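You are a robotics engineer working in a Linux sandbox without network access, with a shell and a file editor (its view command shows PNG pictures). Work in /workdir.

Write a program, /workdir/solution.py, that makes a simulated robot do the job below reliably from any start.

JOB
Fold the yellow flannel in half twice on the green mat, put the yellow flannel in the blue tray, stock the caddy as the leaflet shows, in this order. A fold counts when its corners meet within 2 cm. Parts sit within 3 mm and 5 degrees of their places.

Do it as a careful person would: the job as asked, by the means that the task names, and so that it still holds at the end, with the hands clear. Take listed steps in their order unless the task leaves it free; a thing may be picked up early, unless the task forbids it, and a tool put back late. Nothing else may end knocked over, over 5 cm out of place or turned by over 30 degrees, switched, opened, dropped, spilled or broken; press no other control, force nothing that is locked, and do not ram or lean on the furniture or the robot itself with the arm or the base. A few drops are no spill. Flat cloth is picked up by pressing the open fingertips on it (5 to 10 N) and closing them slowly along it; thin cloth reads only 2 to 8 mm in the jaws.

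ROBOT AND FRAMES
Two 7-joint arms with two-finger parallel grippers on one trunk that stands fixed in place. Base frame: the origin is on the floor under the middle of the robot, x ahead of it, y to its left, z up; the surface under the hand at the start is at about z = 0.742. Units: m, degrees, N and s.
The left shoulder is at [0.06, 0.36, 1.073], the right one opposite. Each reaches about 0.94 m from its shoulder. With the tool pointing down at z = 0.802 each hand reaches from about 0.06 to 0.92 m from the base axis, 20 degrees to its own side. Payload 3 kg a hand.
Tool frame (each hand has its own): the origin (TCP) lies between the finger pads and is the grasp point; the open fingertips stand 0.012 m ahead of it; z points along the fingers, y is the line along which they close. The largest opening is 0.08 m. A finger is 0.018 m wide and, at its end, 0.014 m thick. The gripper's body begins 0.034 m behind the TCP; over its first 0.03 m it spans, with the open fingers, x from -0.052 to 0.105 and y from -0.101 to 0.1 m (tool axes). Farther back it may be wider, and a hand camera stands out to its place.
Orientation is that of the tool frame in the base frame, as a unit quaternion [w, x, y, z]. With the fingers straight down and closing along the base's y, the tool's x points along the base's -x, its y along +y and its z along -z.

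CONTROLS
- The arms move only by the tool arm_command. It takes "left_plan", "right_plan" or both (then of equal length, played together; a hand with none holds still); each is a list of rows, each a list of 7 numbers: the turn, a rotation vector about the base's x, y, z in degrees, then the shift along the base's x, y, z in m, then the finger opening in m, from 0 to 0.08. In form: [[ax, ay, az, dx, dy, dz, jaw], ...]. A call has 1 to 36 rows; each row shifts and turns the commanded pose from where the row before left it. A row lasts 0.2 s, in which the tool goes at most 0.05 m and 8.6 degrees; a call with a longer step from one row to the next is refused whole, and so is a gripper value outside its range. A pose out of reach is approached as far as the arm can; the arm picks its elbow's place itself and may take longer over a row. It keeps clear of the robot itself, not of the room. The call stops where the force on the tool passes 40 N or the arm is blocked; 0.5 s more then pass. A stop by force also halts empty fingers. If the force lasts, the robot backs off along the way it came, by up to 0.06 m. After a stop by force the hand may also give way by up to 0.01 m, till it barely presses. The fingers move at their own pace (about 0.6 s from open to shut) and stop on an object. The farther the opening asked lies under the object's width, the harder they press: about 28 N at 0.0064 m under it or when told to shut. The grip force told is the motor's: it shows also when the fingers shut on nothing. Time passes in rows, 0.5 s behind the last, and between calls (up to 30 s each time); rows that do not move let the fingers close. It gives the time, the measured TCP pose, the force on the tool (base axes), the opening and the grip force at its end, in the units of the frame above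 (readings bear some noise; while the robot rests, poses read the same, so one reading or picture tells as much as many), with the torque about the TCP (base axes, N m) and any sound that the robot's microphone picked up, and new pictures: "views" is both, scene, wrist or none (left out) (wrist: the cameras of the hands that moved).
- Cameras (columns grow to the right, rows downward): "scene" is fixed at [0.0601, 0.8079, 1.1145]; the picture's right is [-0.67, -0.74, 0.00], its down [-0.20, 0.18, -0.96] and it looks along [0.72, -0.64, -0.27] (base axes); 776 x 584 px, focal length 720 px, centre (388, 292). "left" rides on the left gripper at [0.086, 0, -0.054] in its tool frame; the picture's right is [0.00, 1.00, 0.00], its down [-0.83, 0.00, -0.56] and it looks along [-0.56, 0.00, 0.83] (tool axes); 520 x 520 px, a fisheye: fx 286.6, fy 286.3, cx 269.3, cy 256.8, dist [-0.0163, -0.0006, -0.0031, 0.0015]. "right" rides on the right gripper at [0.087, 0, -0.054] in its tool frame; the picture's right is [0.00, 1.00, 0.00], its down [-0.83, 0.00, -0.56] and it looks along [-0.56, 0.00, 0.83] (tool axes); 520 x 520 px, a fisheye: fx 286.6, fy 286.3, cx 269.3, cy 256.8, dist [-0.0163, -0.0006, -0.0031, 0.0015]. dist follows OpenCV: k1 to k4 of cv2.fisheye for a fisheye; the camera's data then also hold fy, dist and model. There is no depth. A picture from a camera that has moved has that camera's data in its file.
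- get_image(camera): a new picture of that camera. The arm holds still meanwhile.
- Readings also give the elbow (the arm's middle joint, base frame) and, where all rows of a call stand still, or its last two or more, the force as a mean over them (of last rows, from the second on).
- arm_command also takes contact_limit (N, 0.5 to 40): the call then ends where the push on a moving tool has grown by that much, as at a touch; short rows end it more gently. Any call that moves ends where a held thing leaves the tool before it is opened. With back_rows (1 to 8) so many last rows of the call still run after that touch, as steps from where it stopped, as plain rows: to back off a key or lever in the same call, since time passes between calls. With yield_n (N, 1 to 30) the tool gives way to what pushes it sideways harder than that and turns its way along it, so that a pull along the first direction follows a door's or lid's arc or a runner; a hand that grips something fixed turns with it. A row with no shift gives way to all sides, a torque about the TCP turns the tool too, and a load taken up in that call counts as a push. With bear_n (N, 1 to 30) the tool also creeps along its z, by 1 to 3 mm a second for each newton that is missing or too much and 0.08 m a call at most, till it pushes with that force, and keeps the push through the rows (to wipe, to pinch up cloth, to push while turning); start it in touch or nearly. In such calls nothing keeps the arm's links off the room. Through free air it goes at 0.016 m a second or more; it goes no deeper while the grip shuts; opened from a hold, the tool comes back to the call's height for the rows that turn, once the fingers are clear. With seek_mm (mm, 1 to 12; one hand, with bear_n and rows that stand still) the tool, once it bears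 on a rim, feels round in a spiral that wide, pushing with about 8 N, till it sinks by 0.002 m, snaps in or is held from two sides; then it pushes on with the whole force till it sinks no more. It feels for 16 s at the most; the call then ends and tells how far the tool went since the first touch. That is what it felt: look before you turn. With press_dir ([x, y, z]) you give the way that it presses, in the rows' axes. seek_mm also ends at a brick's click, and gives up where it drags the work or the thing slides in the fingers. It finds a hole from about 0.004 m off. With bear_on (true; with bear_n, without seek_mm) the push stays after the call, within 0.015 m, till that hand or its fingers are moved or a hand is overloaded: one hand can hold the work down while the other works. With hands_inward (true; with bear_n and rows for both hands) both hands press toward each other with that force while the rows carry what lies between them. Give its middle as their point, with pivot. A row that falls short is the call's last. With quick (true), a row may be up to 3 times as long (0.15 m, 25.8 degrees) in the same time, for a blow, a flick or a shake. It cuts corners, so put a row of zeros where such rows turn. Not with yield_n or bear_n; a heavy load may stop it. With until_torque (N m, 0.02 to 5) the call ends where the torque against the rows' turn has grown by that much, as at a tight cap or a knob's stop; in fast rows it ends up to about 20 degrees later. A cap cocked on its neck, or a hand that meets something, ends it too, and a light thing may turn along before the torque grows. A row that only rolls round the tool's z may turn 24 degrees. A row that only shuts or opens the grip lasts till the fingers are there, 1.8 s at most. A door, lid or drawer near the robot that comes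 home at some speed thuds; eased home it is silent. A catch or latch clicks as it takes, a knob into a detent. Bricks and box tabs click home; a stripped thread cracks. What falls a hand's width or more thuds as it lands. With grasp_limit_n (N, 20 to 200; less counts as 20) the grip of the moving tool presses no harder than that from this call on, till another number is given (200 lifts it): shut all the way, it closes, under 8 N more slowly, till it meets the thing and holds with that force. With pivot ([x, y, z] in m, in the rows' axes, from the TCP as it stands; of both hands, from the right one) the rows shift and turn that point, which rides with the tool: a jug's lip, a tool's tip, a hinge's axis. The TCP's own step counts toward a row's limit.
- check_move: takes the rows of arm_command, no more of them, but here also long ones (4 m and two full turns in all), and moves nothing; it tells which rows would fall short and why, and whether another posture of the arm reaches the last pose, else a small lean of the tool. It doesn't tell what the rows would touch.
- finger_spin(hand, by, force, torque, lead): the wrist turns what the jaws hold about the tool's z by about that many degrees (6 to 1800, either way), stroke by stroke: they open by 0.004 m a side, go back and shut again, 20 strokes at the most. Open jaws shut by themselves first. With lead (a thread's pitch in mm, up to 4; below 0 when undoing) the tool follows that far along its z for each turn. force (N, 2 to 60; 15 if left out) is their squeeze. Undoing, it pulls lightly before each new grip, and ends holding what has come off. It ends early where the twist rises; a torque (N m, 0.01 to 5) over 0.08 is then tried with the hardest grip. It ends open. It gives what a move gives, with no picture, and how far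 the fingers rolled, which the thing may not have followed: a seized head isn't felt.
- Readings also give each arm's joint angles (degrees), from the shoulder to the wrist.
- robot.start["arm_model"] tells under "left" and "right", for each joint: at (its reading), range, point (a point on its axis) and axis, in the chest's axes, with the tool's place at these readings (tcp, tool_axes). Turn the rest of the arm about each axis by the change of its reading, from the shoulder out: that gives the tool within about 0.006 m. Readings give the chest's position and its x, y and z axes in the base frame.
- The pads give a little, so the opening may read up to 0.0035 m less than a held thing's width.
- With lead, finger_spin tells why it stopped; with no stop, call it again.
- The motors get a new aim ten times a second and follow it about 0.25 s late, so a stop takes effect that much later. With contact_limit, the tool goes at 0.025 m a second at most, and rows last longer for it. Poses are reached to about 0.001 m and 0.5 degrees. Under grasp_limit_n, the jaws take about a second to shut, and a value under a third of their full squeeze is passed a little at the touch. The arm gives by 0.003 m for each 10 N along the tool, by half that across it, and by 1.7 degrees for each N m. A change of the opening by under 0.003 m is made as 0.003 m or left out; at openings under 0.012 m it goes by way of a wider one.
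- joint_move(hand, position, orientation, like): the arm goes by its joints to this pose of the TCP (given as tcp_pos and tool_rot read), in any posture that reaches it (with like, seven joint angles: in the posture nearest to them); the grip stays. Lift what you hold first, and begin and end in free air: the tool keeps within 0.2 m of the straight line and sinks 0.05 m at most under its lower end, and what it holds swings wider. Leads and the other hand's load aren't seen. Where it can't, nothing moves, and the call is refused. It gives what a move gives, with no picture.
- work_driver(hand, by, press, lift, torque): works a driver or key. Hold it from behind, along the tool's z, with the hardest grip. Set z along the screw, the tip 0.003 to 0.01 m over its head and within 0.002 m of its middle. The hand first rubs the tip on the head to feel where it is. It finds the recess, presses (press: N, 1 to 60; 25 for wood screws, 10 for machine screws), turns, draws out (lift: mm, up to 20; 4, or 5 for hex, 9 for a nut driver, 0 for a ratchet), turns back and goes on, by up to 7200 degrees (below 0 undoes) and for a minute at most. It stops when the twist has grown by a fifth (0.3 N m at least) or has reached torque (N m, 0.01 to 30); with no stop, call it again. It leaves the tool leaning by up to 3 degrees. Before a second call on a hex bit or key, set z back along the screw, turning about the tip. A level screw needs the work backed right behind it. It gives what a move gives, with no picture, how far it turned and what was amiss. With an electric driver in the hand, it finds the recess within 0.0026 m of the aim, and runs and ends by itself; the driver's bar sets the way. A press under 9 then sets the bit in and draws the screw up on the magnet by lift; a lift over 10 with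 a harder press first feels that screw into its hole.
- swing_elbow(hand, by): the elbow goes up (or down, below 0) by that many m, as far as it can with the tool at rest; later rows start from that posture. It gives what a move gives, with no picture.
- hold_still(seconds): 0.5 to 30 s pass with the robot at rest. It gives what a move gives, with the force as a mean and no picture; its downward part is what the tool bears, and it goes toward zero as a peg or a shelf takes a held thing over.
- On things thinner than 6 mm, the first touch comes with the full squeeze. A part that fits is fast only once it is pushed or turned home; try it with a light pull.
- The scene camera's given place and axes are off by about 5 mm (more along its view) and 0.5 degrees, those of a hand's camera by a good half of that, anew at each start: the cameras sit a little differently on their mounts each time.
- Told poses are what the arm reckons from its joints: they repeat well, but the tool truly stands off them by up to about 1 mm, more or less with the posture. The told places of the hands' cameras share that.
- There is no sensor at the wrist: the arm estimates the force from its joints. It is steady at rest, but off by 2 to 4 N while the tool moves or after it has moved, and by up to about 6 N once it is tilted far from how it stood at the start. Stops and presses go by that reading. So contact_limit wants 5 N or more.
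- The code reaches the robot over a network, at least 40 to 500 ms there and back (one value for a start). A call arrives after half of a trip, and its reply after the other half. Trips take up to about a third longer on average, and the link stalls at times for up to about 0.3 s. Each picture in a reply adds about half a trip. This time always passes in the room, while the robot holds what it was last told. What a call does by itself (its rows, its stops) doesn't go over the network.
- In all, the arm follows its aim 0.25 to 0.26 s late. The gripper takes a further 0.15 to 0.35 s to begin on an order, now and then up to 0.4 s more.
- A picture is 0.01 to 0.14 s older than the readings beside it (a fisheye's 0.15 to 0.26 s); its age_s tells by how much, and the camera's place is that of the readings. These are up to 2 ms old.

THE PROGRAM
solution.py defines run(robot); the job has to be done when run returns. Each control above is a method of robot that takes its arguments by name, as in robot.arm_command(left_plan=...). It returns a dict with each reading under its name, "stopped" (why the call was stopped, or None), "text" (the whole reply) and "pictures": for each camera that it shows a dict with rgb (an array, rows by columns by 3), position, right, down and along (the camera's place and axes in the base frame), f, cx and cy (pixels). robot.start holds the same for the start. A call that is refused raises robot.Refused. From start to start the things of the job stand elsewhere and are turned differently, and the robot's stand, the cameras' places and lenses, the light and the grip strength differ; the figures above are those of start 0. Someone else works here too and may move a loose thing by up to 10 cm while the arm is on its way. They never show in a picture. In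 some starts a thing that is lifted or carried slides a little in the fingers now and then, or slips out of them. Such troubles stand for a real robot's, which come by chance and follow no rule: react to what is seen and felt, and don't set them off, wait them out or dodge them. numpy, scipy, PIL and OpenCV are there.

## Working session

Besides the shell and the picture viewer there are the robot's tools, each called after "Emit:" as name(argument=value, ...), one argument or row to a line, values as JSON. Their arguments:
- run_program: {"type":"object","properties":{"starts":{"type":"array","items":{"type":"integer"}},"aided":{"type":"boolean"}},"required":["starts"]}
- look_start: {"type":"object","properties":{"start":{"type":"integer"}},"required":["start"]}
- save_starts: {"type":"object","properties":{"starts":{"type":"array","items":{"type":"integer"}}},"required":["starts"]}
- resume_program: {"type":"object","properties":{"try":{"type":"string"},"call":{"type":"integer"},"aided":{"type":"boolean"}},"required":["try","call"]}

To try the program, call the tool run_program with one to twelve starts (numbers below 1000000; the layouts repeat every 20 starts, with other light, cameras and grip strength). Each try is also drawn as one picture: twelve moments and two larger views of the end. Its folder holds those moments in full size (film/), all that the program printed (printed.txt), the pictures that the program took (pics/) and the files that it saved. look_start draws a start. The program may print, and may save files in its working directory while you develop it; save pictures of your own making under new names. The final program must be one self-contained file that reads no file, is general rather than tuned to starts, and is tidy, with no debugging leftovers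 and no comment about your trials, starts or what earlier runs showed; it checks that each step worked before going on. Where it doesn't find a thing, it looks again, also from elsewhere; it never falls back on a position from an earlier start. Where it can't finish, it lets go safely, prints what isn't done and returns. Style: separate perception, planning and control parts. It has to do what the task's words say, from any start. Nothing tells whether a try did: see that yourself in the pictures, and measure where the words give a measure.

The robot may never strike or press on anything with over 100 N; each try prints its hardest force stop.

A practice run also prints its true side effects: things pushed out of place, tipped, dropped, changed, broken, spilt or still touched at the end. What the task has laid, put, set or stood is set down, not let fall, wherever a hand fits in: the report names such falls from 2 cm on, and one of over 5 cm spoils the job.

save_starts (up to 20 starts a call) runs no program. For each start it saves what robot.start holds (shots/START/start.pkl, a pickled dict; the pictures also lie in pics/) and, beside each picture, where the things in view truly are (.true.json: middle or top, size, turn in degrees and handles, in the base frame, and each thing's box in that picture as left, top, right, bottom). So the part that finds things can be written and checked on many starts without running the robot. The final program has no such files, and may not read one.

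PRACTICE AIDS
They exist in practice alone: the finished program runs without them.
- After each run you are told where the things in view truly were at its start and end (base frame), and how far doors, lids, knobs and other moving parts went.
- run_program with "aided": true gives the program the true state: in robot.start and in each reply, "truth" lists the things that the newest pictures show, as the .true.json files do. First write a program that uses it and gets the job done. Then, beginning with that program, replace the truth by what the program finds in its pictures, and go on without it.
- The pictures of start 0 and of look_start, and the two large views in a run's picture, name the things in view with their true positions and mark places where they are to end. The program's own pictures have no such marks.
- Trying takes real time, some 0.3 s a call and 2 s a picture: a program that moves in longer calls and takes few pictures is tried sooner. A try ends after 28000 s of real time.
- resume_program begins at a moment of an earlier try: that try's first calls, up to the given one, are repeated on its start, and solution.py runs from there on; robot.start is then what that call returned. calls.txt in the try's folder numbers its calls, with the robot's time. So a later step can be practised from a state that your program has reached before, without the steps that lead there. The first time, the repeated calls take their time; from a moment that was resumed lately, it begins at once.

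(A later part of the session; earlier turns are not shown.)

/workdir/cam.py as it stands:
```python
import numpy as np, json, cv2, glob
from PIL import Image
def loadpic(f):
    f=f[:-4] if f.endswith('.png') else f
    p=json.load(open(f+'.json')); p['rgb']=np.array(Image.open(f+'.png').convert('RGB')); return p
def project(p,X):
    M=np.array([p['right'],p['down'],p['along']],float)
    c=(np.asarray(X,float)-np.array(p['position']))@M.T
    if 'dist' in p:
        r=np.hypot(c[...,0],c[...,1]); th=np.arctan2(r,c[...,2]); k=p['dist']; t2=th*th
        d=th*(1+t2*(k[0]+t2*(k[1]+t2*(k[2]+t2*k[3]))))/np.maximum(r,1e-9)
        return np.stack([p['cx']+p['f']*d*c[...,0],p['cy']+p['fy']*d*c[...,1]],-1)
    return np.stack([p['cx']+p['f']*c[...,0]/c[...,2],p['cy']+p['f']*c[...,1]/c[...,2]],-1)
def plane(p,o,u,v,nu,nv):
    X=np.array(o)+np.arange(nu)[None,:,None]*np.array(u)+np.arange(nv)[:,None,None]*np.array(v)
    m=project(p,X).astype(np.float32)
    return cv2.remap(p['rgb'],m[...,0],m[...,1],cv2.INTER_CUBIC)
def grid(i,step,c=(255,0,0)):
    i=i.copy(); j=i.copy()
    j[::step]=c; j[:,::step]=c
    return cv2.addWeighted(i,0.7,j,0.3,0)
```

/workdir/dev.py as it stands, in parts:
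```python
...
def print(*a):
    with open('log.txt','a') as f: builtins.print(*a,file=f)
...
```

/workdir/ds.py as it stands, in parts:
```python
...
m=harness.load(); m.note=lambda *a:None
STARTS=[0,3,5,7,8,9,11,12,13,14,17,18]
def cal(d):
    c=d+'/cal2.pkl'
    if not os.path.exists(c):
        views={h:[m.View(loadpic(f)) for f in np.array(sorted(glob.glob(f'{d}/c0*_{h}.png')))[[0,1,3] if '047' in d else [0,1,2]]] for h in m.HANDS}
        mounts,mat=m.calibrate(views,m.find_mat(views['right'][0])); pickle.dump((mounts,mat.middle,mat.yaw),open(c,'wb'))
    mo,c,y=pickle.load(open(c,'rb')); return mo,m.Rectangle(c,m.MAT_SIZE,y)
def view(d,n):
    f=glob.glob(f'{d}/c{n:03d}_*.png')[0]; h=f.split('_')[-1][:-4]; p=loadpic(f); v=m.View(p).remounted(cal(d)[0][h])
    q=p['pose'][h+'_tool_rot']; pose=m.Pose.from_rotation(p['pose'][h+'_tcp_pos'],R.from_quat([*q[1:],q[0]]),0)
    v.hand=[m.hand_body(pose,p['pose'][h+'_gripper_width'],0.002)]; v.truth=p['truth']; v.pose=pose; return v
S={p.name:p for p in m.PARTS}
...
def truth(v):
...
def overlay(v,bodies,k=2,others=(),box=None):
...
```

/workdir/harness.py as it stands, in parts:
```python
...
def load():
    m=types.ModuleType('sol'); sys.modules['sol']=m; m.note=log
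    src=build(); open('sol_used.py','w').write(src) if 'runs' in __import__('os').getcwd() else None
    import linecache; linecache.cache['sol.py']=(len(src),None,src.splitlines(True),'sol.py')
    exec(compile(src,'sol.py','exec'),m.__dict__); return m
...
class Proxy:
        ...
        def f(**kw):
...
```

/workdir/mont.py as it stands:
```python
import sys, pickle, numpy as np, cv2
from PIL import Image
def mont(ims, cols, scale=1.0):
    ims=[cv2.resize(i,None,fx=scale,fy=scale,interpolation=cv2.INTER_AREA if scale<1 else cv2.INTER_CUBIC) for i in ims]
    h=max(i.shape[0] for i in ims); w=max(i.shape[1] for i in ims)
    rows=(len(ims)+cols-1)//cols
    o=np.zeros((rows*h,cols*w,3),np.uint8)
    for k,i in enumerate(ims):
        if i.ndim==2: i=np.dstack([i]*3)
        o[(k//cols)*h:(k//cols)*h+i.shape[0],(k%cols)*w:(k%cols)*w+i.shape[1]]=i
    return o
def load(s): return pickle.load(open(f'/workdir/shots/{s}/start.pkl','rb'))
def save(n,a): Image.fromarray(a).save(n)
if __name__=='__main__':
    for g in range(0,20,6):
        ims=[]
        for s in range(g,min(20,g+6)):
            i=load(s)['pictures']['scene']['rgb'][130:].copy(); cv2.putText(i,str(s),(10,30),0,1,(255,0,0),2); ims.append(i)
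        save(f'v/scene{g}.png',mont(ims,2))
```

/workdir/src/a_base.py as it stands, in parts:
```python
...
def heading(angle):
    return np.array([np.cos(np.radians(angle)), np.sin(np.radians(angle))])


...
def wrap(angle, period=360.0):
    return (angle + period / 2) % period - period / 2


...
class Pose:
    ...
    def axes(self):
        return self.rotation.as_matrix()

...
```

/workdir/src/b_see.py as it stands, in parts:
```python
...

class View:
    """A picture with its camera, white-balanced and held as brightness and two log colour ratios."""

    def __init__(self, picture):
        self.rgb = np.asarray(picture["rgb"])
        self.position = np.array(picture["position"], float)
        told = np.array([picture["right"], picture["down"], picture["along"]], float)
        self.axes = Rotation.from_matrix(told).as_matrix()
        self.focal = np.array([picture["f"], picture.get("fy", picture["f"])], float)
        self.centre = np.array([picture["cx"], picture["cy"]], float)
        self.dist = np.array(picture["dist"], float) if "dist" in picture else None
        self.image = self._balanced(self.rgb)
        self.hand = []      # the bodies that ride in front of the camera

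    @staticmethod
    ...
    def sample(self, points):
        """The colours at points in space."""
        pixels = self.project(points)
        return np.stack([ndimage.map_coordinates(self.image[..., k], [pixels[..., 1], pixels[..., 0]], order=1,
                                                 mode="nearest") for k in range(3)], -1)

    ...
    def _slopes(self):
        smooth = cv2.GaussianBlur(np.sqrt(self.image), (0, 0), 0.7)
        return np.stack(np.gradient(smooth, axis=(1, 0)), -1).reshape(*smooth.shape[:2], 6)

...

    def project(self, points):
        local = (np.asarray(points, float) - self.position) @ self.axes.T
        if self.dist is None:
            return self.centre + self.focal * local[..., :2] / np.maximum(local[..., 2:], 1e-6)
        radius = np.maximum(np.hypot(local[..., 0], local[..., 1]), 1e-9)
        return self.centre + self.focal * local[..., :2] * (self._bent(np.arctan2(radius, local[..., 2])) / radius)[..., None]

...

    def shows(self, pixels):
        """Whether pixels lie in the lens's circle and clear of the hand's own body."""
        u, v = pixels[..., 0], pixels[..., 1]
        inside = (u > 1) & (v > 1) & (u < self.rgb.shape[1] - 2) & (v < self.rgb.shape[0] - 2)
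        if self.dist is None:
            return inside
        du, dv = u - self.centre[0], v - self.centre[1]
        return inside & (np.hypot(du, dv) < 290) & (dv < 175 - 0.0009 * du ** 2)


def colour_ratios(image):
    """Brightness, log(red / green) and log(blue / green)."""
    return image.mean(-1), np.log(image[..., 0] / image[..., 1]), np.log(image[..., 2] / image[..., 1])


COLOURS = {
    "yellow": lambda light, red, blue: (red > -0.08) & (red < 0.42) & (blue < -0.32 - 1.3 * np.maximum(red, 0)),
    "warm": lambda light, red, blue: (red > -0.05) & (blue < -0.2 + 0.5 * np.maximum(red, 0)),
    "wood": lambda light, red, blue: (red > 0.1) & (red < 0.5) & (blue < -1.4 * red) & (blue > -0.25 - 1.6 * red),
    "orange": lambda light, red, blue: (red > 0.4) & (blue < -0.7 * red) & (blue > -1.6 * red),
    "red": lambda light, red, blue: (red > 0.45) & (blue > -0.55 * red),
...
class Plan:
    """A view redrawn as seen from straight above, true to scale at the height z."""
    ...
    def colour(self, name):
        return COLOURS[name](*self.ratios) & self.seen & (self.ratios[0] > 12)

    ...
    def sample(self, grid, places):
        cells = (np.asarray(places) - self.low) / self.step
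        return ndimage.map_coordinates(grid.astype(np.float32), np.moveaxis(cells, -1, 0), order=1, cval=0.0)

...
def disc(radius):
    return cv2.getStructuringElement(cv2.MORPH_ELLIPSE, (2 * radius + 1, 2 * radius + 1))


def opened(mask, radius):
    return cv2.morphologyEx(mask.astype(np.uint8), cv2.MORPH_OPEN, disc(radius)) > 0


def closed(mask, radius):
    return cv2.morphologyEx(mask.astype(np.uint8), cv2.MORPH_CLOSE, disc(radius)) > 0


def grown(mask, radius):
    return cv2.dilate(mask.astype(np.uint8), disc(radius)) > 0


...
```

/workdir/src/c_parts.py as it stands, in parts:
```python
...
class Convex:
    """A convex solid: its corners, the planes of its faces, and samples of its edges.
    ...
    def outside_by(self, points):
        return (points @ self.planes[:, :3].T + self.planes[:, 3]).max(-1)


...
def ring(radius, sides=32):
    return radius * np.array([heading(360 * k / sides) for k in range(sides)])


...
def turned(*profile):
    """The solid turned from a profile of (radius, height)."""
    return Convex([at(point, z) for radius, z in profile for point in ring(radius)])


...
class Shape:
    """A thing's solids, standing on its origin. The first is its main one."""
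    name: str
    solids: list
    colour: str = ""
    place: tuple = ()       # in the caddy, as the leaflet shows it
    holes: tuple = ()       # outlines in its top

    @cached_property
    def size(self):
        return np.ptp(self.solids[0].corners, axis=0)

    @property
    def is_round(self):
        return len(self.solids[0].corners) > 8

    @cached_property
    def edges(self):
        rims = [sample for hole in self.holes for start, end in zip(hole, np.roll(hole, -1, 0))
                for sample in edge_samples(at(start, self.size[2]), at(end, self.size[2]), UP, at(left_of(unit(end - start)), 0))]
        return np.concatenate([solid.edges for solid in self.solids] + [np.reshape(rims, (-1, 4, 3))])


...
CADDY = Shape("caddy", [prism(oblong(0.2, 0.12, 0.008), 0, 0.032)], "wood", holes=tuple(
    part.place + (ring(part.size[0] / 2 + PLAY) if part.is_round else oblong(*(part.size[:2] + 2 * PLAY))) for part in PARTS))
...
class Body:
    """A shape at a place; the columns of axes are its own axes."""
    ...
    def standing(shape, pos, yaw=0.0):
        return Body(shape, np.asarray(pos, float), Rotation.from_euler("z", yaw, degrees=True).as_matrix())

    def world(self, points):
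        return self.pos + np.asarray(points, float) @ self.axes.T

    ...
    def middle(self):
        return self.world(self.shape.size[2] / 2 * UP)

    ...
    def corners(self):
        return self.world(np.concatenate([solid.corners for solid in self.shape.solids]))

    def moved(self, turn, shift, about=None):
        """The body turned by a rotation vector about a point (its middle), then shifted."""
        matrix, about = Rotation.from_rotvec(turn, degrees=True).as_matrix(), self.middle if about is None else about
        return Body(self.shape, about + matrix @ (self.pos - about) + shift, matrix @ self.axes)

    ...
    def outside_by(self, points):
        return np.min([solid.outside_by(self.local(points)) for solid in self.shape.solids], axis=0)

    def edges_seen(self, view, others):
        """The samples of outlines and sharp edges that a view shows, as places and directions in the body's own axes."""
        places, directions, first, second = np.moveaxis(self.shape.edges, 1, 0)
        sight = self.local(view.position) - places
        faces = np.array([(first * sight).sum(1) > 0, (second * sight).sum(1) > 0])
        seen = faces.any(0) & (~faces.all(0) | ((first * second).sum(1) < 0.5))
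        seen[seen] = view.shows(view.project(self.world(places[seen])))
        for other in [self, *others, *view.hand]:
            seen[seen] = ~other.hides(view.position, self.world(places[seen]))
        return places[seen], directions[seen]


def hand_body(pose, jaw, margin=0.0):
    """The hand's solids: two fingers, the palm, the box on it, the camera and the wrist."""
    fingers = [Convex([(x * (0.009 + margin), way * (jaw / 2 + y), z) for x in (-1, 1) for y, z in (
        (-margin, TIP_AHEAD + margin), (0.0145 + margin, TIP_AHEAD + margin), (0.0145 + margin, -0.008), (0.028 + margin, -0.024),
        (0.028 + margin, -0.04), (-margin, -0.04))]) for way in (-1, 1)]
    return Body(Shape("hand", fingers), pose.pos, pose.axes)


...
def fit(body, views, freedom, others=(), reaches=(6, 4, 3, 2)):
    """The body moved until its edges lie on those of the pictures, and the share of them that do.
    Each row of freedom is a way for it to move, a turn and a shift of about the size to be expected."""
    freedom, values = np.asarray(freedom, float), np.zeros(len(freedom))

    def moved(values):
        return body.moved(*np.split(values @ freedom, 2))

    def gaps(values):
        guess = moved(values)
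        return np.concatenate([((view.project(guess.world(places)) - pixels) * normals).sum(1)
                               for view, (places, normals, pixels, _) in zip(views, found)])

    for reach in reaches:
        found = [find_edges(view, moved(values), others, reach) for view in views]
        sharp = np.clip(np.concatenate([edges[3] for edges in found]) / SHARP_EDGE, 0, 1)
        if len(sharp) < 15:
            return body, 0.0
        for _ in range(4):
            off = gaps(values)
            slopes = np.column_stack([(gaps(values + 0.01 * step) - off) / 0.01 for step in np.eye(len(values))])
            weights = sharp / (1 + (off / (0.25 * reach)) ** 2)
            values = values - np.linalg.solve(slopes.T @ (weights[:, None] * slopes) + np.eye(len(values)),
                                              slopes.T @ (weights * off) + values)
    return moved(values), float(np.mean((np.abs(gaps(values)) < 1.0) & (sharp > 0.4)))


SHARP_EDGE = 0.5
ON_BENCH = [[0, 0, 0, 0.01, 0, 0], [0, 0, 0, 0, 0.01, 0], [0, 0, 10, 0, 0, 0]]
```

View /workdir/v/a.png

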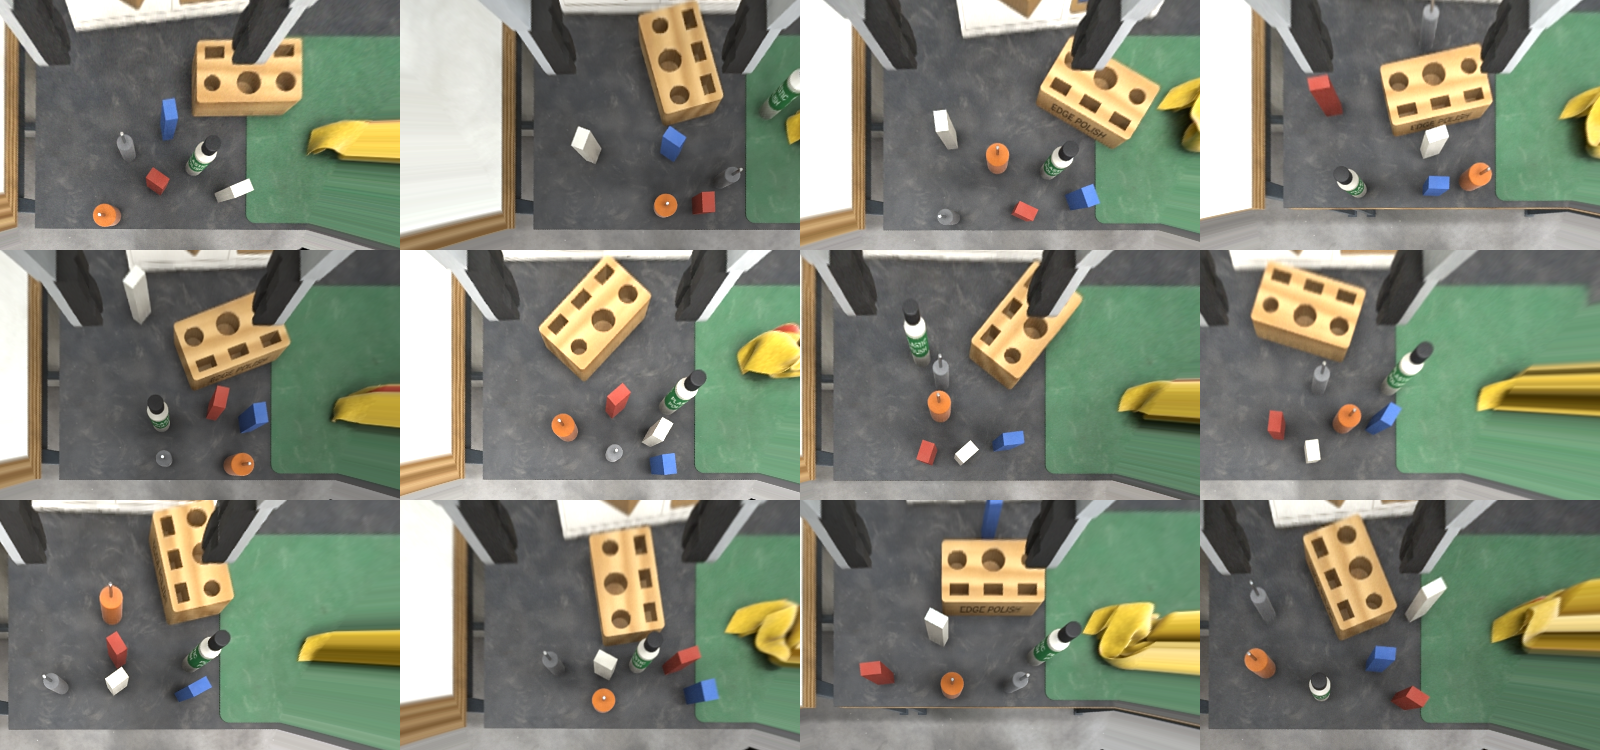

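```bash
cd /workdir; python3 - <<'E'
s=open('/workdir/src/b_see.py').read()
s=s.replace("""        self.hand = []      # the bodies that ride in front of the camera
""","""        self.free = self._open_field()
""")
s=s.replace(s[s.index("    def shows(self, pixels):"):s.index("def colour_ratios")],'''    def _open_field(self):
        """Which pixels lie in the lens's circle and clear of the hand's own body."""
        dv, du = np.indices(self.rgb.shape[:2]) - self.centre[::-1, None, None]
        free = (np.hypot(du, dv) < 290) & (dv < 175 - 0.0009 * du ** 2)
        return np.pad(free[2:-2, 2:-2], 2).astype(np.uint8)

    def cover(self, corners):
        """Rule out the pixels behind a convex thing that rides in front of the camera."""
        cv2.fillConvexPoly(self.free, cv2.convexHull(np.round(self.project(corners)).astype(np.int32)), 0)

    def cells(self, pixels):
        """The rows and columns nearest to pixels."""
        return tuple(np.clip(np.round(pixels[..., k]).astype(int), 0, self.rgb.shape[1 - k] - 1) for k in (1, 0))

    def shows(self, pixels):
        return self.free[self.cells(pixels)] > 0


''')
s=s.replace("""    def project(self, points):
""","""    @cached_property
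    def edge_maps(self):
        \"\"\"For eight directions of its normal, how clear an edge there is near each pixel, from 0 to 1.\"\"\"
        slopes = self._slopes.reshape(*self.rgb.shape, 2)
        return np.array([cv2.GaussianBlur(cv2.dilate(np.clip(np.linalg.norm(slopes @ heading(22.5 * k), axis=-1) / SHARP_EDGE - 0.3, 0, 1),
                                                     disc(1)), (0, 0), 1.0) for k in range(8)])

    def project(self, points):
""")
s=s.replace("class View:","SHARP_EDGE = 0.5        # of the root of brightness, for each pixel\n\n\nclass View:")
open('/workdir/src/b_see.py','w').write(s)
s=open('/workdir/src/c_parts.py').read()
s=s.replace("for other in [self, *others, *view.hand]:","for other in [self, *others]:")
s=s[:s.index("SHARP_EDGE = 0.5")]
s+='''ON_BENCH = [[0, 0, 0, 0.01, 0, 0], [0, 0, 0, 0, 0.01, 0], [0, 0, 10, 0, 0, 0], [0, 0, 0, 0, 0, 0.0003]]


def likeness(plan, colour):
    """How much each cell of a plan looks like a thing of this colour, from 0 to 1."""
    if colour in COLOURS:
        return plan.colour(colour).astype(np.float32)
    light, red, blue = plan.ratios
    plain = (np.abs(red) < 0.13) & (np.abs(blue) < 0.2) & plan.seen
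    if not plain.any():
        return plain.astype(np.float32)
    usual = np.percentile(light[plain], 25)
    bench = (plain & (light < 1.4 * usual)).astype(np.float32)
    bright = light / ((cv2.GaussianBlur(light * bench, (0, 0), 15) + 0.01 * usual) / (cv2.GaussianBlur(bench, (0, 0), 15) + 0.01))
    if colour == "grey":
        return plain * np.clip((bright - 1.05) / 0.3, 0, 1) * ~grown(bright > 2.2, 1)
    return np.maximum(plain * np.clip((bright - 1.4) / 0.6, 0, 1), (colour == "label") * (red < -0.5) * (blue < -0.2))


def silhouette(plan, view, z, bodies):
    """The cells of a plan at the height z that bodies stand in front of."""
    mask = np.zeros(plan.seen.shape, np.uint8)
    for body in bodies:
        for solid in body.shape.solids:
            rays = body.world(solid.corners) - view.position
            places = view.position[:2] + rays[:, :2] * (z - view.position[2]) / np.minimum(rays[:, 2:], -1e-3)
            cv2.fillConvexPoly(mask, cv2.convexHull(np.round((places - plan.low) / plan.step)[:, ::-1].astype(np.int32)), 1)
    return mask > 0


def ways_to_rest(shape, place, floor, lying):
    """The shape on a floor, standing or lying, turned every way, with its middle over a place."""
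    tips = [] if not lying else [[90, 0, 0]] if shape.is_round else [[90, 0, 0], [0, 90, 0]]
    for tip in tips or [[0, 0, 0]]:
        body = Body.standing(shape, at(place, 0)).moved(tip, 0)
        body = body.moved([0, 0, 0], (floor - body.corners[:, 2].min()) * UP)
        step = np.degrees(0.005 / np.linalg.norm(body.corners[:, :2] - place, axis=1).max())
        period = 180 if not shape.is_round else 360 if lying or shape.holes else step
        yield from (body.moved([0, 0, yaw], 0) for yaw in np.arange(0, period, step))


def best_shift(body, views, others, spread):
    """The body shifted level to where the pictures have the most edges along its own, and a score for it."""
    shifts = np.moveaxis(np.mgrid[-spread:spread:0.002, -spread:spread:0.002], 0, -1).reshape(-1, 2)
    total, count = np.zeros(len(shifts)), 10
    for view in views:
        places, directions = body.edges_seen(view, others)
        points = body.world(places)
        pixels = view.project(points)
        along, *rates = (1000 * (view.project(points + 0.001 * way) - pixels) for way in (directions @ body.axes.T, *np.eye(3)[:2]))
        facing = np.round(np.degrees(np.arctan2(along[:, 0], -along[:, 1])) / 22.5).astype(int) % 8
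        total += view.edge_maps[(facing, *view.cells(pixels + np.tensordot(shifts, rates, 1)))].sum(1)
        count += len(points)
    return body.moved([0, 0, 0], at(shifts[np.argmax(total)], 0)), total.max() / count


class Bench:
    """What stands on the bench: the caddy and its parts, where they were last seen."""

    def __init__(self, mat):
        self.mat, self.bodies = mat, {}
        self.low, self.high = mat.middle + (-0.23, -0.25), mat.middle + (0.235, 0.66)

    def others(self, shape):
        return [body for body in self.bodies.values() if body.shape is not shape]

    def floor(self, place, shape=None):
        """The height of what a thing would rest on here."""
        caddy = self.bodies.get(CADDY)
        if shape is not CADDY and caddy is not None and caddy.outside_by(at(place, caddy.middle[2])) < 0:
            return caddy.pos[2] + CADDY.size[2]
        return MAT_Z if self.mat.outside_by(place) < 0 else BENCH_Z

    def search(self, shape, views):
        """The thing wherever the views show it, standing or lying, or None."""
        others, z, scale = self.others(shape), BENCH_Z + min(shape.size[2], 0.03), min(shape.size[:2])
        plans = [Plan(view, self.low, self.high, z, 0.002) for view in views]
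        free = [plan.seen & ~grown(silhouette(plan, view, z, others), 1) for plan, view in zip(plans, views)]
        alike = [likeness(plan, shape.colour) * mask for plan, mask in zip(plans, free)]
        mean = (np.sum(alike, axis=0) / np.maximum(np.sum(free, axis=0), 1)).astype(np.float32)
        blobs = cv2.GaussianBlur(mean, (0, 0), 150 * scale) - cv2.GaussianBlur(mean, (0, 0), 450 * scale)
        peaks = np.argwhere((blobs == ndimage.maximum_filter(blobs, int(500 * scale))) & (blobs > 0.08))
        places = [plans[0].places(cell) for cell in sorted(peaks, key=lambda cell: -blobs[tuple(cell)])[:8]]

        def rated(body):
            body, share = fit(body, views, ON_BENCH, others)
            shown = [like[silhouette(plan, view, z, [body]) & mask] for plan, view, like, mask in zip(plans, views, alike, free)]
            return share * min(1, np.concatenate(shown + [[0]]).mean() / 0.3), body

        found = (0, None)
        for lying in (False, True) if shape is not CADDY else (False,):
            tries = [best_shift(body, views, others, max(0.02, 0.3 * scale))
                     for place in places for body in ways_to_rest(shape, place, self.floor(place, shape), lying)]
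            found = max([found] + [rated(body) for body, _ in sorted(tries, key=lambda t: -t[1])[:6]], key=lambda f: f[0])
            if found[0] > 0.7:
                break
        note("search", shape.name, found[0], *((found[1].middle, found[1].yaw, found[1].tilt) if found[1] else ()))
        return found[1] if found[0] > 0.5 else None


'''
open('/workdir/src/c_parts.py','w').write(s)
s=open('/workdir/ds.py').read()
s=s.replace("v.hand=[m.hand_body(pose,p['pose'][h+'_gripper_width'],0.002)];","hb=m.hand_body(pose,p['pose'][h+'_gripper_width'],0.002); [v.cover(hb.world(x.corners)) for x in hb.shape.solids[:2]];")
open('/workdir/ds.py','w').write(s)
E
cat > t_p.py <<'E'
from ds import *
import time,sys
from multiprocessing import Pool
def one(s):
    d=f'runs/047_start{s}'; V=[view(d,n) for n in (28,31)]; T=truth(V[0]); B=m.Bench(cal(d)[1]); out=[]; t=time.time(); sc=[]
    m.note=lambda *a: sc.append(a[2])
    for sh in [m.CADDY]+[S[k] for k in ('red bar','blue bar','orange bob','bottle','white bar','grey bob')]:
        b=B.search(sh,V)
        if b is not None: B.bodies[sh]=b
        tr=T.get(sh.name)
        out.append(f"{sh.name[:4]} {sc[-1]:.2f} "+('NONE' if b is None else '?' if tr is None else f"{np.linalg.norm(b.pos-tr.pos)*1000:.1f}"+('' if sh.is_round and sh is not m.CADDY else f" {m.wrap(b.yaw-tr.yaw,360 if sh is m.CADDY else 180):.1f}")+(' LY' if b.tilt>5 else '')))
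    return f'{s} {time.time()-t:.0f}s '+' | '.join(out)
if __name__=='__main__':
    cv2.setNumThreads(1)
    for r in Pool(4).map(one,STARTS): print(r)
E
nproc; time OMP_NUM_THREADS=1 python3 t_p.py
```

```text
2
0 11s cadd 0.92 3.2 0.7 | red  0.96 1.5 0.3 | blue 0.92 616.5 -72.3 | oran 0.95 1.0 | bott 0.89 1.3 | whit 0.89 1.9 -0.6 | grey 0.91 1.7
3 11s cadd 0.97 0.9 -0.3 | red  0.94 0.3 0.5 | blue 0.89 0.2 0.5 | oran 0.84 0.6 | bott 0.82 1.6 | whit 0.91 0.7 -1.1 | grey 0.93 0.4
5 17s cadd 0.99 1.4 0.5 | red  0.97 0.7 -0.4 | blue 0.98 0.6 0.9 | oran 0.90 1.1 | bott 0.81 1.4 | whit 0.92 1.1 -0.6 | grey 0.93 1.8
7 16s cadd 0.96 1.1 -0.3 | red  0.85 1.0 3.9 | blue 0.91 1.0 -0.6 | oran 0.94 0.9 | bott 0.77 1.3 | whit 0.94 1.1 -0.8 | grey 0.75 1.5
8 11s cadd 1.00 1.5 -0.2 | red  0.95 1.8 -0.8 | blue 0.98 1.5 -1.2 | oran 0.95 1.8 | bott 0.82 1.8 | whit 0.97 1.4 -1.1 | grey 0.84 1.4
9 11s cadd 1.00 1.6 0.1 | red  0.94 0.8 -0.8 | blue 0.94 0.9 0.2 | oran 0.91 1.7 | bott 0.85 1.0 | whit 0.95 0.9 -0.5 | grey 0.77 1.6
11 15s cadd 0.97 1.4 0.0 | red  0.89 1.9 -1.2 | blue 0.97 1.5 -0.3 | oran 0.92 2.0 | bott 0.86 1.4 | whit 0.97 1.7 -0.7 | grey 0.87 2.1
12 15s cadd 0.97 1.6 -0.3 | red  0.90 1.0 -0.1 | blue 0.87 1.6 -1.2 | oran 0.91 1.8 | bott 0.54 351.6 | whit 0.89 1.1 -0.1 | grey 0.84 1.0
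13 11s cadd 0.98 1.3 0.3 | red  0.95 1.2 0.1 | blue 0.99 1.1 -0.1 | oran 0.87 0.6 | bott 0.83 1.1 | whit 0.95 0.4 -0.8 | grey 0.95 0.8
14 11s cadd 0.94 2.0 -0.4 | red  0.89 2.0 0.4 | blue 0.70 1.8 0.9 | oran 0.90 1.4 | bott 0.83 1.7 | whit 0.89 2.1 0.1 | grey 0.84 1.5
17 8s cadd 0.98 0.3 0.0 | red  0.87 1.2 0.1 | blue 0.85 0.5 -0.7 | oran 0.92 1.0 | bott 0.81 0.6 | whit 0.99 0.5 -0.7 | grey 0.87 0.7
18 8s cadd 0.97 0.4 0.3 | red  0.96 1.1 -0.4 | blue 0.96 0.9 -1.1 | oran 0.91 0.7 | bott 0.88 1.4 | whit 0.89 1.6 -1.6 | grey 0.85 0.1
real	0m40.497s
user	1m18.250s
sys	0m0.584s
```

```bash
cd /workdir; cat > t_q.py <<'E'
from ds import *
ims=[]
for s,names in ((0,['blue bar']),(12,['bottle'])):
    d=f'runs/047_start{s}'; V=[view(d,n) for n in (28,31)]; T=truth(V[0]); B=m.Bench(cal(d)[1]); m.note=print
    B.bodies[m.CADDY]=B.search(m.CADDY,V)
    for k in names: b=B.search(S[k],V); print(T[k].pos, m.fit(T[k],V,m.ON_BENCH)[1])
    ims+= [overlay(v,[b,T[k]],2)[100:800] for v in V]
save('v/a.png',mont(ims,2,0.75))
E
python3 t_q.py
```

```text
search caddy 0.9229857819905213 [0.84785588 0.20728655 0.75659112] 90.6790598170053 0.0
search blue bar 0.9166666666666666 [ 0.81226247 -0.24851517  0.76951033] 117.72274602301879 8.537736462515939e-07
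[0.752 0.365 0.74 ] 0.9022988505747126
search caddy 0.9664570230607966 [0.88082534 0.48289802 0.75600587] 72.7149542472541 0.0
search bottle 0.543778801843318 [1.0209145  0.52073996 0.776523  ] -2.8736767250167117 8.537736462515939e-07
[0.741 0.308 0.739] 0.5973451327433629
```

View /workdir/v/a.png

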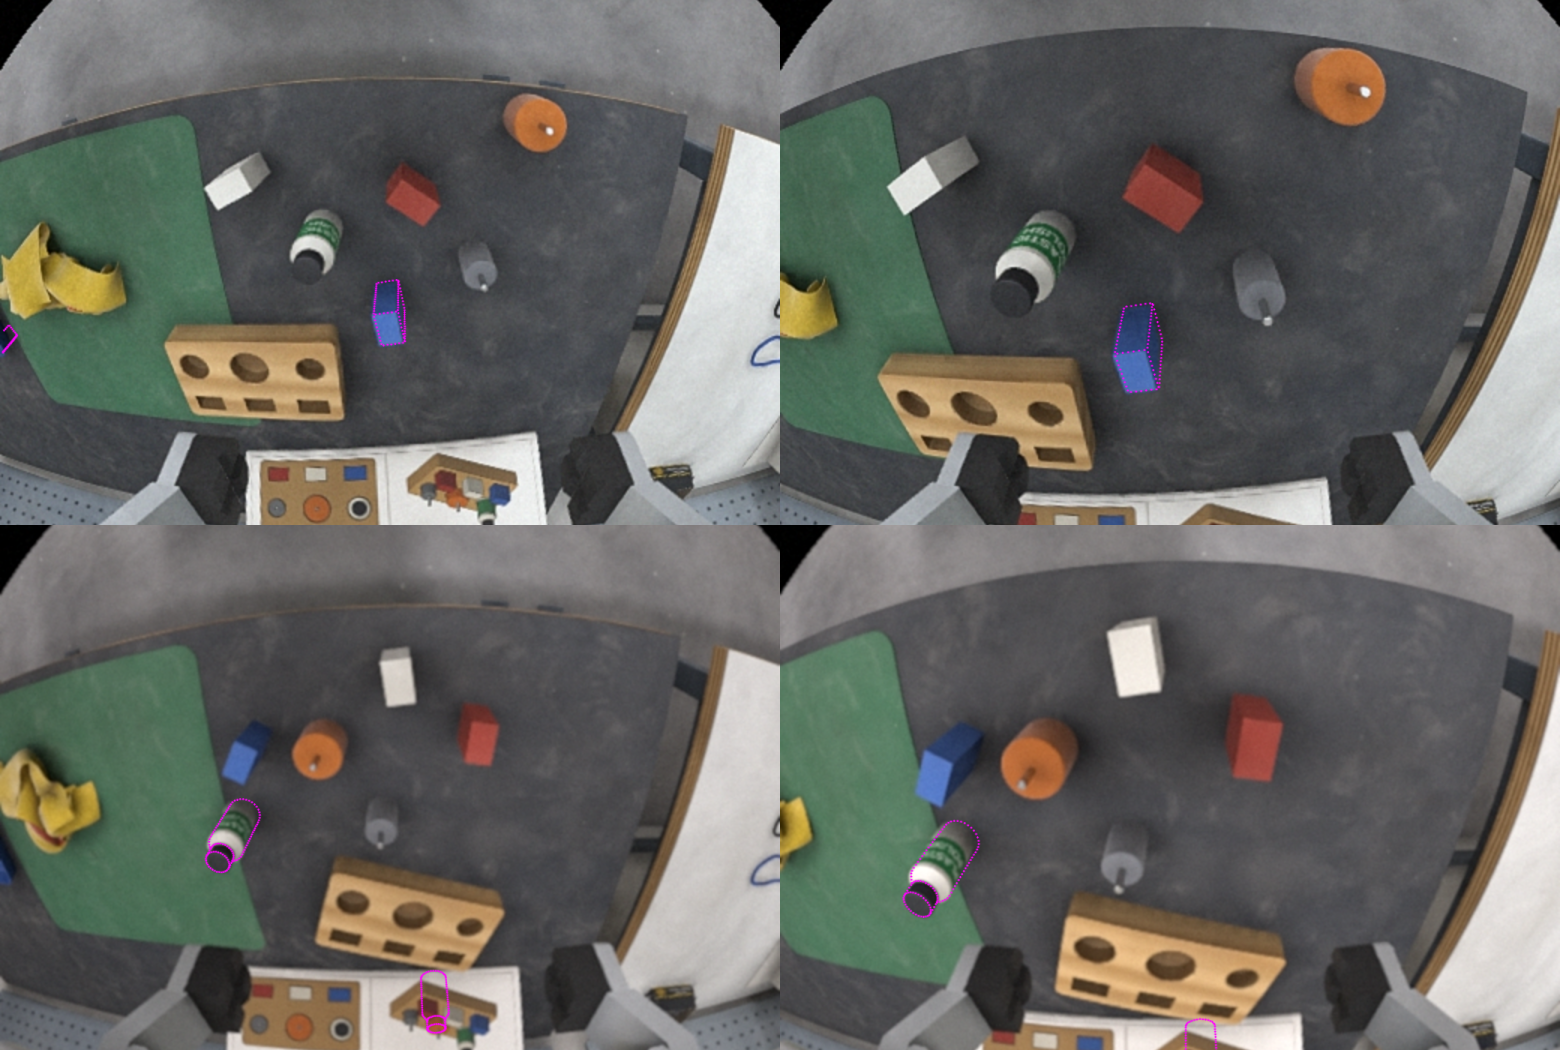

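```bash
cd /workdir; python3 - <<'E'
s=open('/workdir/src/c_parts.py').read()
s=s.replace("""    return Convex([at(point, z) for radius, z in profile for point in ring(radius)])""","""    sides = max(12, int(1500 * profile[0][0]))
    return Convex([at(point, z) for radius, z in profile for point in ring(radius, sides)])""")
s=s.replace("float(np.mean((np.abs(gaps(values)) < 1.0) & (sharp > 0.4)))","np.sum((np.abs(gaps(values)) < 1.0) & (sharp > 0.4)) / max(len(sharp), 60)")
s=s.replace("mat.middle + (-0.23, -0.25), mat.middle + (0.235, 0.66)","mat.middle + (-0.23, -0.21), mat.middle + (0.235, 0.66)")
s=s.replace("            return share * min(1,","            on_bench = np.all(body.middle[:2] > self.low) and np.all(body.middle[:2] < self.high - 0.01)\n            return on_bench * share * min(1,")
s=s.replace("[0, 0, 0, 0, 0, 0.0003]]","[0, 0, 0, 0, 0, 0.0003],\n            [0.3, 0, 0, 0, 0, 0], [0, 0.3, 0, 0, 0, 0]]")
open('/workdir/src/c_parts.py','w').write(s)
E
python3 -c "
import json
for s in (0,3,5,7,8,9,11,12,13,14,17,18):
  print(s,[(t['name'][:8],t['tilt'],t['foot_top_z']) for t in json.load(open(f'runs/047_start{s}/c028_left.json'))['truth'] if t.get('tilt')], [t['centre'][:2]+[t['yaw']] for t in json.load(open(f'runs/047_start{s}/c028_left.json'))['truth'] if t['name']=='leaflet'])"
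time OMP_NUM_THREADS=1 python3 t_p.py
```

```text
0 [('polishin', 1, [0.74, 0.775])] []
3 [] []
5 [('polishin', 1, [0.74, 0.775])] []
7 [] []
8 [('polishin', 1, [0.74, 0.774])] []
9 [] []
11 [('polishin', 1, [0.74, 0.775])] []
12 [('polish b', 4, [0.739, 0.828])] []
13 [('polishin', 1, [0.74, 0.774])] []
14 [('compound', 6, [0.74, 0.797])] []
17 [] []
18 [('compound', 3, [0.74, 0.797])] []
0 10s cadd 0.98 3.8 -0.1 | red  0.96 1.6 0.3 | blue 0.90 2.2 -1.1 | oran 0.97 0.9 | bott 0.91 1.9 | whit 0.89 2.0 -0.7 | grey 0.89 1.7
3 12s cadd 0.97 1.0 -0.3 | red  0.94 0.4 0.5 | blue 0.89 0.3 0.3 | oran 0.88 0.5 | bott 0.85 1.3 | whit 0.91 0.8 -1.0 | grey 0.93 0.3
5 18s cadd 1.00 1.5 -0.0 | red  0.97 0.7 -0.4 | blue 0.98 0.6 0.9 | oran 0.95 1.0 | bott 0.84 1.2 | whit 0.92 1.1 -0.6 | grey 0.91 1.8
7 17s cadd 0.96 0.9 -0.5 | red  0.86 1.0 2.9 | blue 0.91 1.0 -0.7 | oran 0.97 0.9 | bott 0.78 1.0 | whit 0.94 1.0 -0.7 | grey 0.81 1.7
8 11s cadd 1.00 1.8 -0.5 | red  0.96 1.8 -0.8 | blue 0.98 1.6 -1.2 | oran 0.97 1.9 | bott 0.85 1.3 | whit 0.97 1.3 -1.1 | grey 0.83 1.4
9 12s cadd 1.00 1.8 0.0 | red  0.94 0.8 -0.7 | blue 0.94 0.8 0.2 | oran 0.93 1.6 | bott 0.86 0.4 | whit 0.96 0.8 -0.5 | grey 0.84 1.7
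11 15s cadd 0.97 1.0 -0.0 | red  0.89 1.9 -1.2 | blue 0.98 1.4 -0.3 | oran 0.95 1.9 | bott 0.86 1.2 | whit 0.97 1.7 -0.7 | grey 0.88 2.2
12 15s cadd 0.96 1.5 -0.3 | red  0.90 1.0 -0.1 | blue 0.90 1.7 -1.1 | oran 0.95 1.9 | bott 0.54 352.1 LY | whit 0.89 1.1 -0.1 | grey 0.88 0.9
13 11s cadd 0.98 1.2 0.2 | red  0.95 1.2 0.1 | blue 0.98 1.2 -0.1 | oran 0.92 0.8 | bott 0.82 1.1 | whit 0.95 0.4 -0.8 | grey 0.96 1.2
14 11s cadd 0.93 2.5 -0.4 | red  0.91 2.2 0.4 | blue 0.70 1.7 0.9 | oran 0.94 1.4 | bott 0.83 2.3 | whit 0.89 2.2 0.1 | grey 0.83 1.6
17 8s cadd 0.98 0.4 -0.1 | red  0.86 1.3 -0.0 | blue 0.85 0.5 -0.7 | oran 0.95 0.9 | bott 0.81 0.2 | whit 0.99 0.6 -0.6 | grey 0.81 0.7
18 8s cadd 0.98 0.2 0.3 | red  0.96 1.1 -0.4 | blue 0.96 0.9 -1.0 | oran 0.94 0.7 | bott 0.87 1.3 | whit 0.89 1.5 -1.7 | grey 0.88 0.1
real	0m40.935s
user	1m19.955s
sys	0m0.622s
```

```bash
cd /workdir; python3 - <<'E'
s=open('/workdir/src/c_parts.py').read()
s=s.replace("[0.3, 0, 0, 0, 0, 0], [0, 0.3, 0, 0, 0, 0]]","[1, 0, 0, 0, 0, 0], [0, 1, 0, 0, 0, 0]]")
open('/workdir/src/c_parts.py','w').write(s)
E
cat > t_q.py <<'E'
from ds import *
ims=[]
for s in (12,14,18):
    d=f'runs/047_start{s}'; V=[view(d,n) for n in (28,31)]; T=truth(V[0]); B=m.Bench(cal(d)[1]); m.note=print
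    for col in ('label','grey'):
      for v in V:
        pl=m.Plan(v,B.low,B.high,0.77,0.002); ims.append((m.likeness(pl,col)*255).astype(np.uint8)[::-1,::-1])
    for k in ('bottle','blue bar','white bar'):
        b,q=m.fit(T[k],V,m.ON_BENCH); print(s,k,round(q,2),round(b.tilt,1),np.round((b.middle-T[k].middle)*1000,1))
save('v/a.png',mont(ims,4,0.9))
E
python3 t_q.py
```

```text
12 bottle 0.8 4.0 [ 0.7 -2.7 -0. ]
12 blue bar 0.88 1.0 [ 0.1 -1.8  0. ]
12 white bar 0.91 0.3 [-1.  -0.3  0.1]
14 bottle 0.8 0.9 [ 2.1 -0.1  0.1]
14 blue bar 0.7 2.2 [ 1.2  0.7 -0. ]
14 white bar 0.87 0.3 [ 2.  -0.7  0.1]
18 bottle 0.87 0.1 [0.2 1.3 0.1]
18 blue bar 0.95 0.6 [0.6 0.7 0. ]
18 white bar 0.96 2.3 [ 1.1 -0.5  0. ]
```

View /workdir/v/a.png

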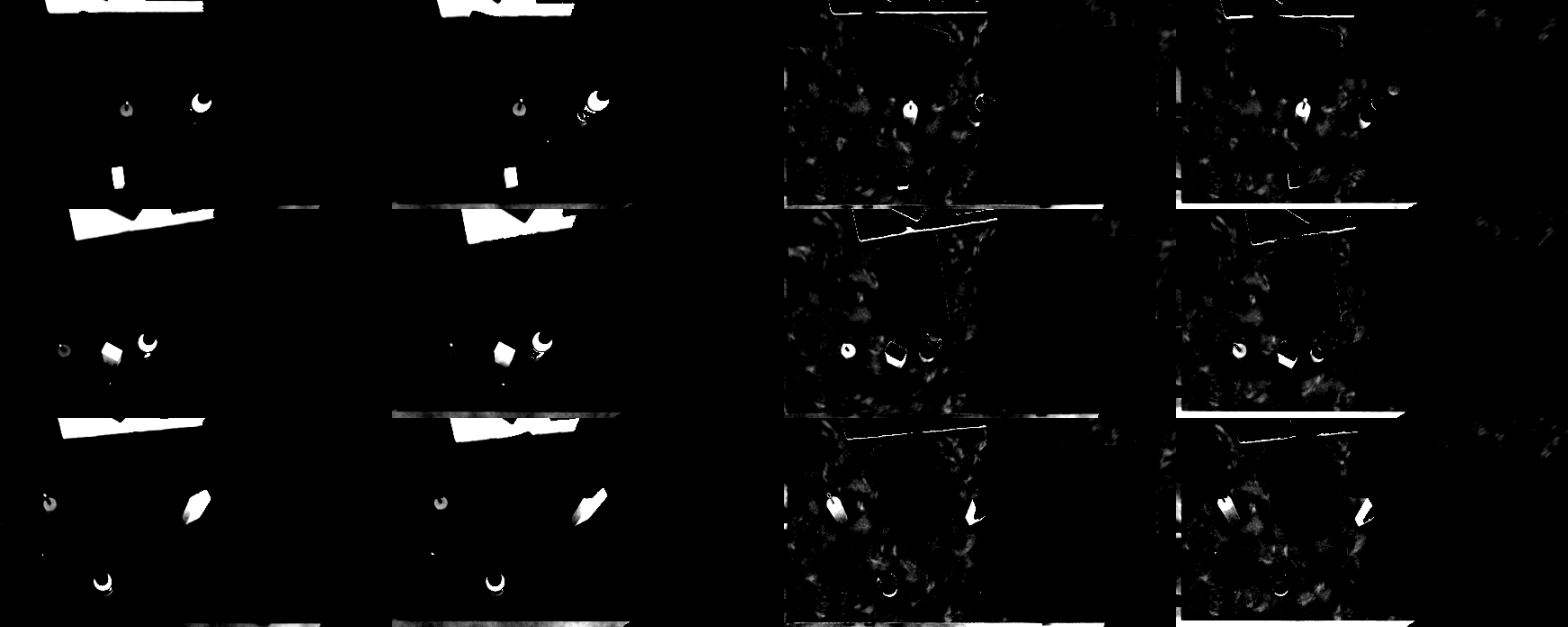

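```bash
cd /workdir; python3 - <<'E'
s=open('/workdir/src/c_parts.py').read()
s=s[:s.index("    def search(self, shape, views):")]
s=s.replace("""        self.mat, self.bodies = mat, {}
""","""        self.mat, self.bodies, self.leaflet = mat, {}, None
""")
s+='''    def search(self, shape, views):
        """The thing wherever the views show it, standing or lying, or None."""
        rating, body = self._search(shape, views, False)
        if rating < 0.75 and shape is not CADDY:
            rating, body = max((rating, body), self._search(shape, views, True), key=lambda found: found[0])
        note("search", shape.name, rating, *((body.middle, body.yaw, body.tilt) if body else ()))
        return body if rating > 0.55 else None

    def _search(self, shape, views, lying):
        others, scale = self.others(shape), shape.size[1]
        z = BENCH_Z + 0.9 * shape.size[1 if lying else 2]
        plans = [Plan(view, self.low - 0.04, self.high + 0.04, z, 0.002) for view in views]
        free = [plan.seen & ~grown(silhouette(plan, view, z, others), 1) for plan, view in zip(plans, views)]
        alike = [likeness(plan, shape.colour) * mask for plan, mask in zip(plans, free)]
        mean = (np.sum(alike, axis=0) / np.maximum(np.sum(free, axis=0), 1)).astype(np.float32)
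        blobs = cv2.GaussianBlur(mean, (0, 0), 150 * scale) - cv2.GaussianBlur(mean, (0, 0), 450 * scale)
        peaks = np.argwhere((blobs == ndimage.maximum_filter(blobs, int(500 * scale))) & (blobs > 0.06))
        places = [plans[0].places(cell) for cell in sorted(peaks, key=lambda cell: -blobs[tuple(cell)])]
        tries = [best_shift(body, views, others, max(0.022, 0.3 * scale)) for place in list(filter(self.has, places))[:8]
                 for body in ways_to_rest(shape, place, self.floor(place, shape), lying)]
        found = [(0.0, None)]
        for body, _ in sorted(tries, key=lambda tried: -tried[1])[:6]:
            body, share = fit(body, views, ON_BENCH, others)
            shown = [like[silhouette(plan, view, z, [body]) & mask] for plan, view, like, mask in zip(plans, views, alike, free)]
            found.append((self.has(body.middle[:2]) * share * min(1, np.concatenate(shown + [[0]]).mean() / 0.2), body))
        return max(found, key=lambda rated: rated[0])

    def has(self, place):
        return bool(np.all(place > self.low) and np.all(place < self.high) and self.leaflet_gap(at(place, BENCH_Z)) > 0.005)

    def note_leaflet(self, views):
        """Mark the ground that the leaflet covers, as the large white patch at the back of the bench."""
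        plans = [Plan(view, self.low + (0.3, 0), self.high + (0.15, 0.1), BENCH_Z, 0.002) for view in views]
        white = np.any([opened(closed(likeness(plan, "white") > 0.9, 3), 14) for plan in plans], axis=0)
        behind = np.maximum.accumulate(white, axis=0)
        self.leaflet = plans[0], np.minimum(ndimage.distance_transform_edt(~behind) * plans[0].step, 0.1) - 0.1

    def leaflet_gap(self, points):
        """How far points stay before the leaflet, which leans back."""
        plan, gaps = self.leaflet
        points = np.atleast_2d(points)
        return plan.sample(gaps, points[:, :2] - (points[:, 2:] - BENCH_Z) * [0.35, 0]).min() + 0.1

    def survey(self, views, shapes):
        """Find these things anew; returns those that do not show."""
        if self.leaflet is None:
            self.note_leaflet(views)
        for shape in shapes:
            self.bodies.pop(shape, None)
        for shape in sorted(shapes, key=lambda shape: ("wood", "red", "blue", "orange", "label", "white", "grey").index(shape.colour)):
            body = self.search(shape, views)
            if body is not None:
                self.bodies[shape] = body
        return [shape for shape in shapes if shape not in self.bodies]


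'''
open('/workdir/src/c_parts.py','w').write(s)
E
cat > t_p.py <<'E'
from ds import *
import time,sys
from multiprocessing import Pool
def one(s):
    d=f'runs/047_start{s}'; V=[view(d,n) for n in (28,31)]; T=truth(V[0]); B=m.Bench(cal(d)[1]); out=[]; t=time.time(); sc={}
    m.note=lambda *a: sc.__setitem__(a[1],a[2])
    B.survey(V,(m.CADDY,)+m.PARTS)
    for sh in (m.CADDY,)+m.PARTS:
        b=B.bodies.get(sh); tr=T.get(sh.name)
        out.append(f"{sh.name[:4]} {sc[sh.name]:.2f} "+('NONE' if b is None else '?' if tr is None else f"{np.linalg.norm(b.middle-tr.middle)*1000:.1f}"+('' if sh.is_round and sh is not m.CADDY else f" {m.wrap(b.yaw-tr.yaw,360 if sh is m.CADDY else 180):.1f}")+(f' T{b.tilt:.0f}' if b.tilt>2 else '')))
    pl,g=B.leaflet; i=np.clip(pl.image,0,255).astype(np.uint8); i[g<-0.099]//=2
    return f'{s} {time.time()-t:.0f}s '+' | '.join(out), i[::-1,::-1]
if __name__=='__main__':
    cv2.setNumThreads(1); r=Pool(2).map(one,STARTS)
    for x in r: print(x[0])
    save('v/a.png',mont([x[1] for x in r],3))
E
time OMP_NUM_THREADS=1 python3 t_p.py
```

```text
0 6s cadd 0.98 3.7 -0.3 | grey 0.91 1.6 | oran 0.97 0.9 | bott 0.93 1.7 | red  0.95 1.6 0.3 | whit 0.89 2.0 -0.6 | blue 0.91 2.2 -1.1
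3 8s cadd 0.97 0.9 -0.3 | grey 0.93 0.3 | oran 0.88 0.6 | bott 0.86 1.0 | red  0.93 0.4 0.5 | whit 0.90 0.8 -1.0 | blue 0.90 0.3 0.5
5 6s cadd 1.00 1.5 -0.2 | grey 0.91 1.8 | oran 0.94 0.9 | bott 0.88 1.2 | red  0.97 0.7 -0.4 | whit 0.92 1.1 -0.6 | blue 0.99 0.6 1.0
7 6s cadd 0.96 0.9 -0.5 | grey 0.81 1.7 | oran 0.96 0.9 | bott 0.86 1.1 | red  0.86 1.0 2.6 | whit 0.95 1.1 -0.7 | blue 0.91 1.0 -0.7
8 5s cadd 1.00 1.7 -0.5 | grey 0.83 1.5 | oran 0.97 1.9 | bott 0.90 1.5 | red  0.97 1.8 -0.8 | whit 0.98 1.3 -0.8 | blue 0.97 1.6 -1.1
9 8s cadd 1.00 1.8 0.0 | grey 0.86 1.7 | oran 0.92 1.6 | bott 0.89 0.4 | red  0.94 0.8 -0.8 | whit 0.97 0.8 -0.6 | blue 0.93 0.8 0.3
11 7s cadd 0.97 1.1 -0.1 | grey 0.87 2.3 | oran 0.95 1.8 | bott 0.86 0.9 | red  0.88 1.9 -1.2 | whit 0.97 1.7 -0.7 | blue 0.98 1.4 -0.3
12 6s cadd 0.96 1.5 -0.3 | grey 0.88 0.8 | oran 0.96 1.8 | bott 0.81 2.3 T4 | red  0.90 1.0 -0.1 | whit 0.92 1.0 -0.2 | blue 0.89 1.8 -1.1
13 5s cadd 0.98 1.2 0.2 | grey 0.96 1.2 | oran 0.96 1.5 | bott 0.87 1.4 | red  0.95 1.2 0.1 | whit 0.94 0.4 -0.9 | blue 0.97 1.2 -0.1
14 6s cadd 0.93 2.4 -0.4 | grey 0.83 1.7 | oran 0.94 1.4 | bott 0.82 2.1 | red  0.91 2.2 0.3 | whit 0.88 2.1 0.1 | blue 0.71 1.4 1.0 T2
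17 5s cadd 0.98 0.4 -0.1 | grey 0.81 0.7 | oran 0.93 1.0 | bott 0.82 0.5 | red  0.87 1.3 0.1 | whit 0.99 0.6 -0.6 | blue 0.86 0.5 -0.7
18 8s cadd 0.98 0.2 0.3 | grey 0.89 0.3 | oran 0.95 0.8 | bott 0.87 1.3 | red  0.97 1.1 -0.5 | whit 0.96 1.2 -1.8 T2 | blue 0.95 0.9 -1.0
real	0m41.360s
user	1m16.924s
sys	0m0.574s
```

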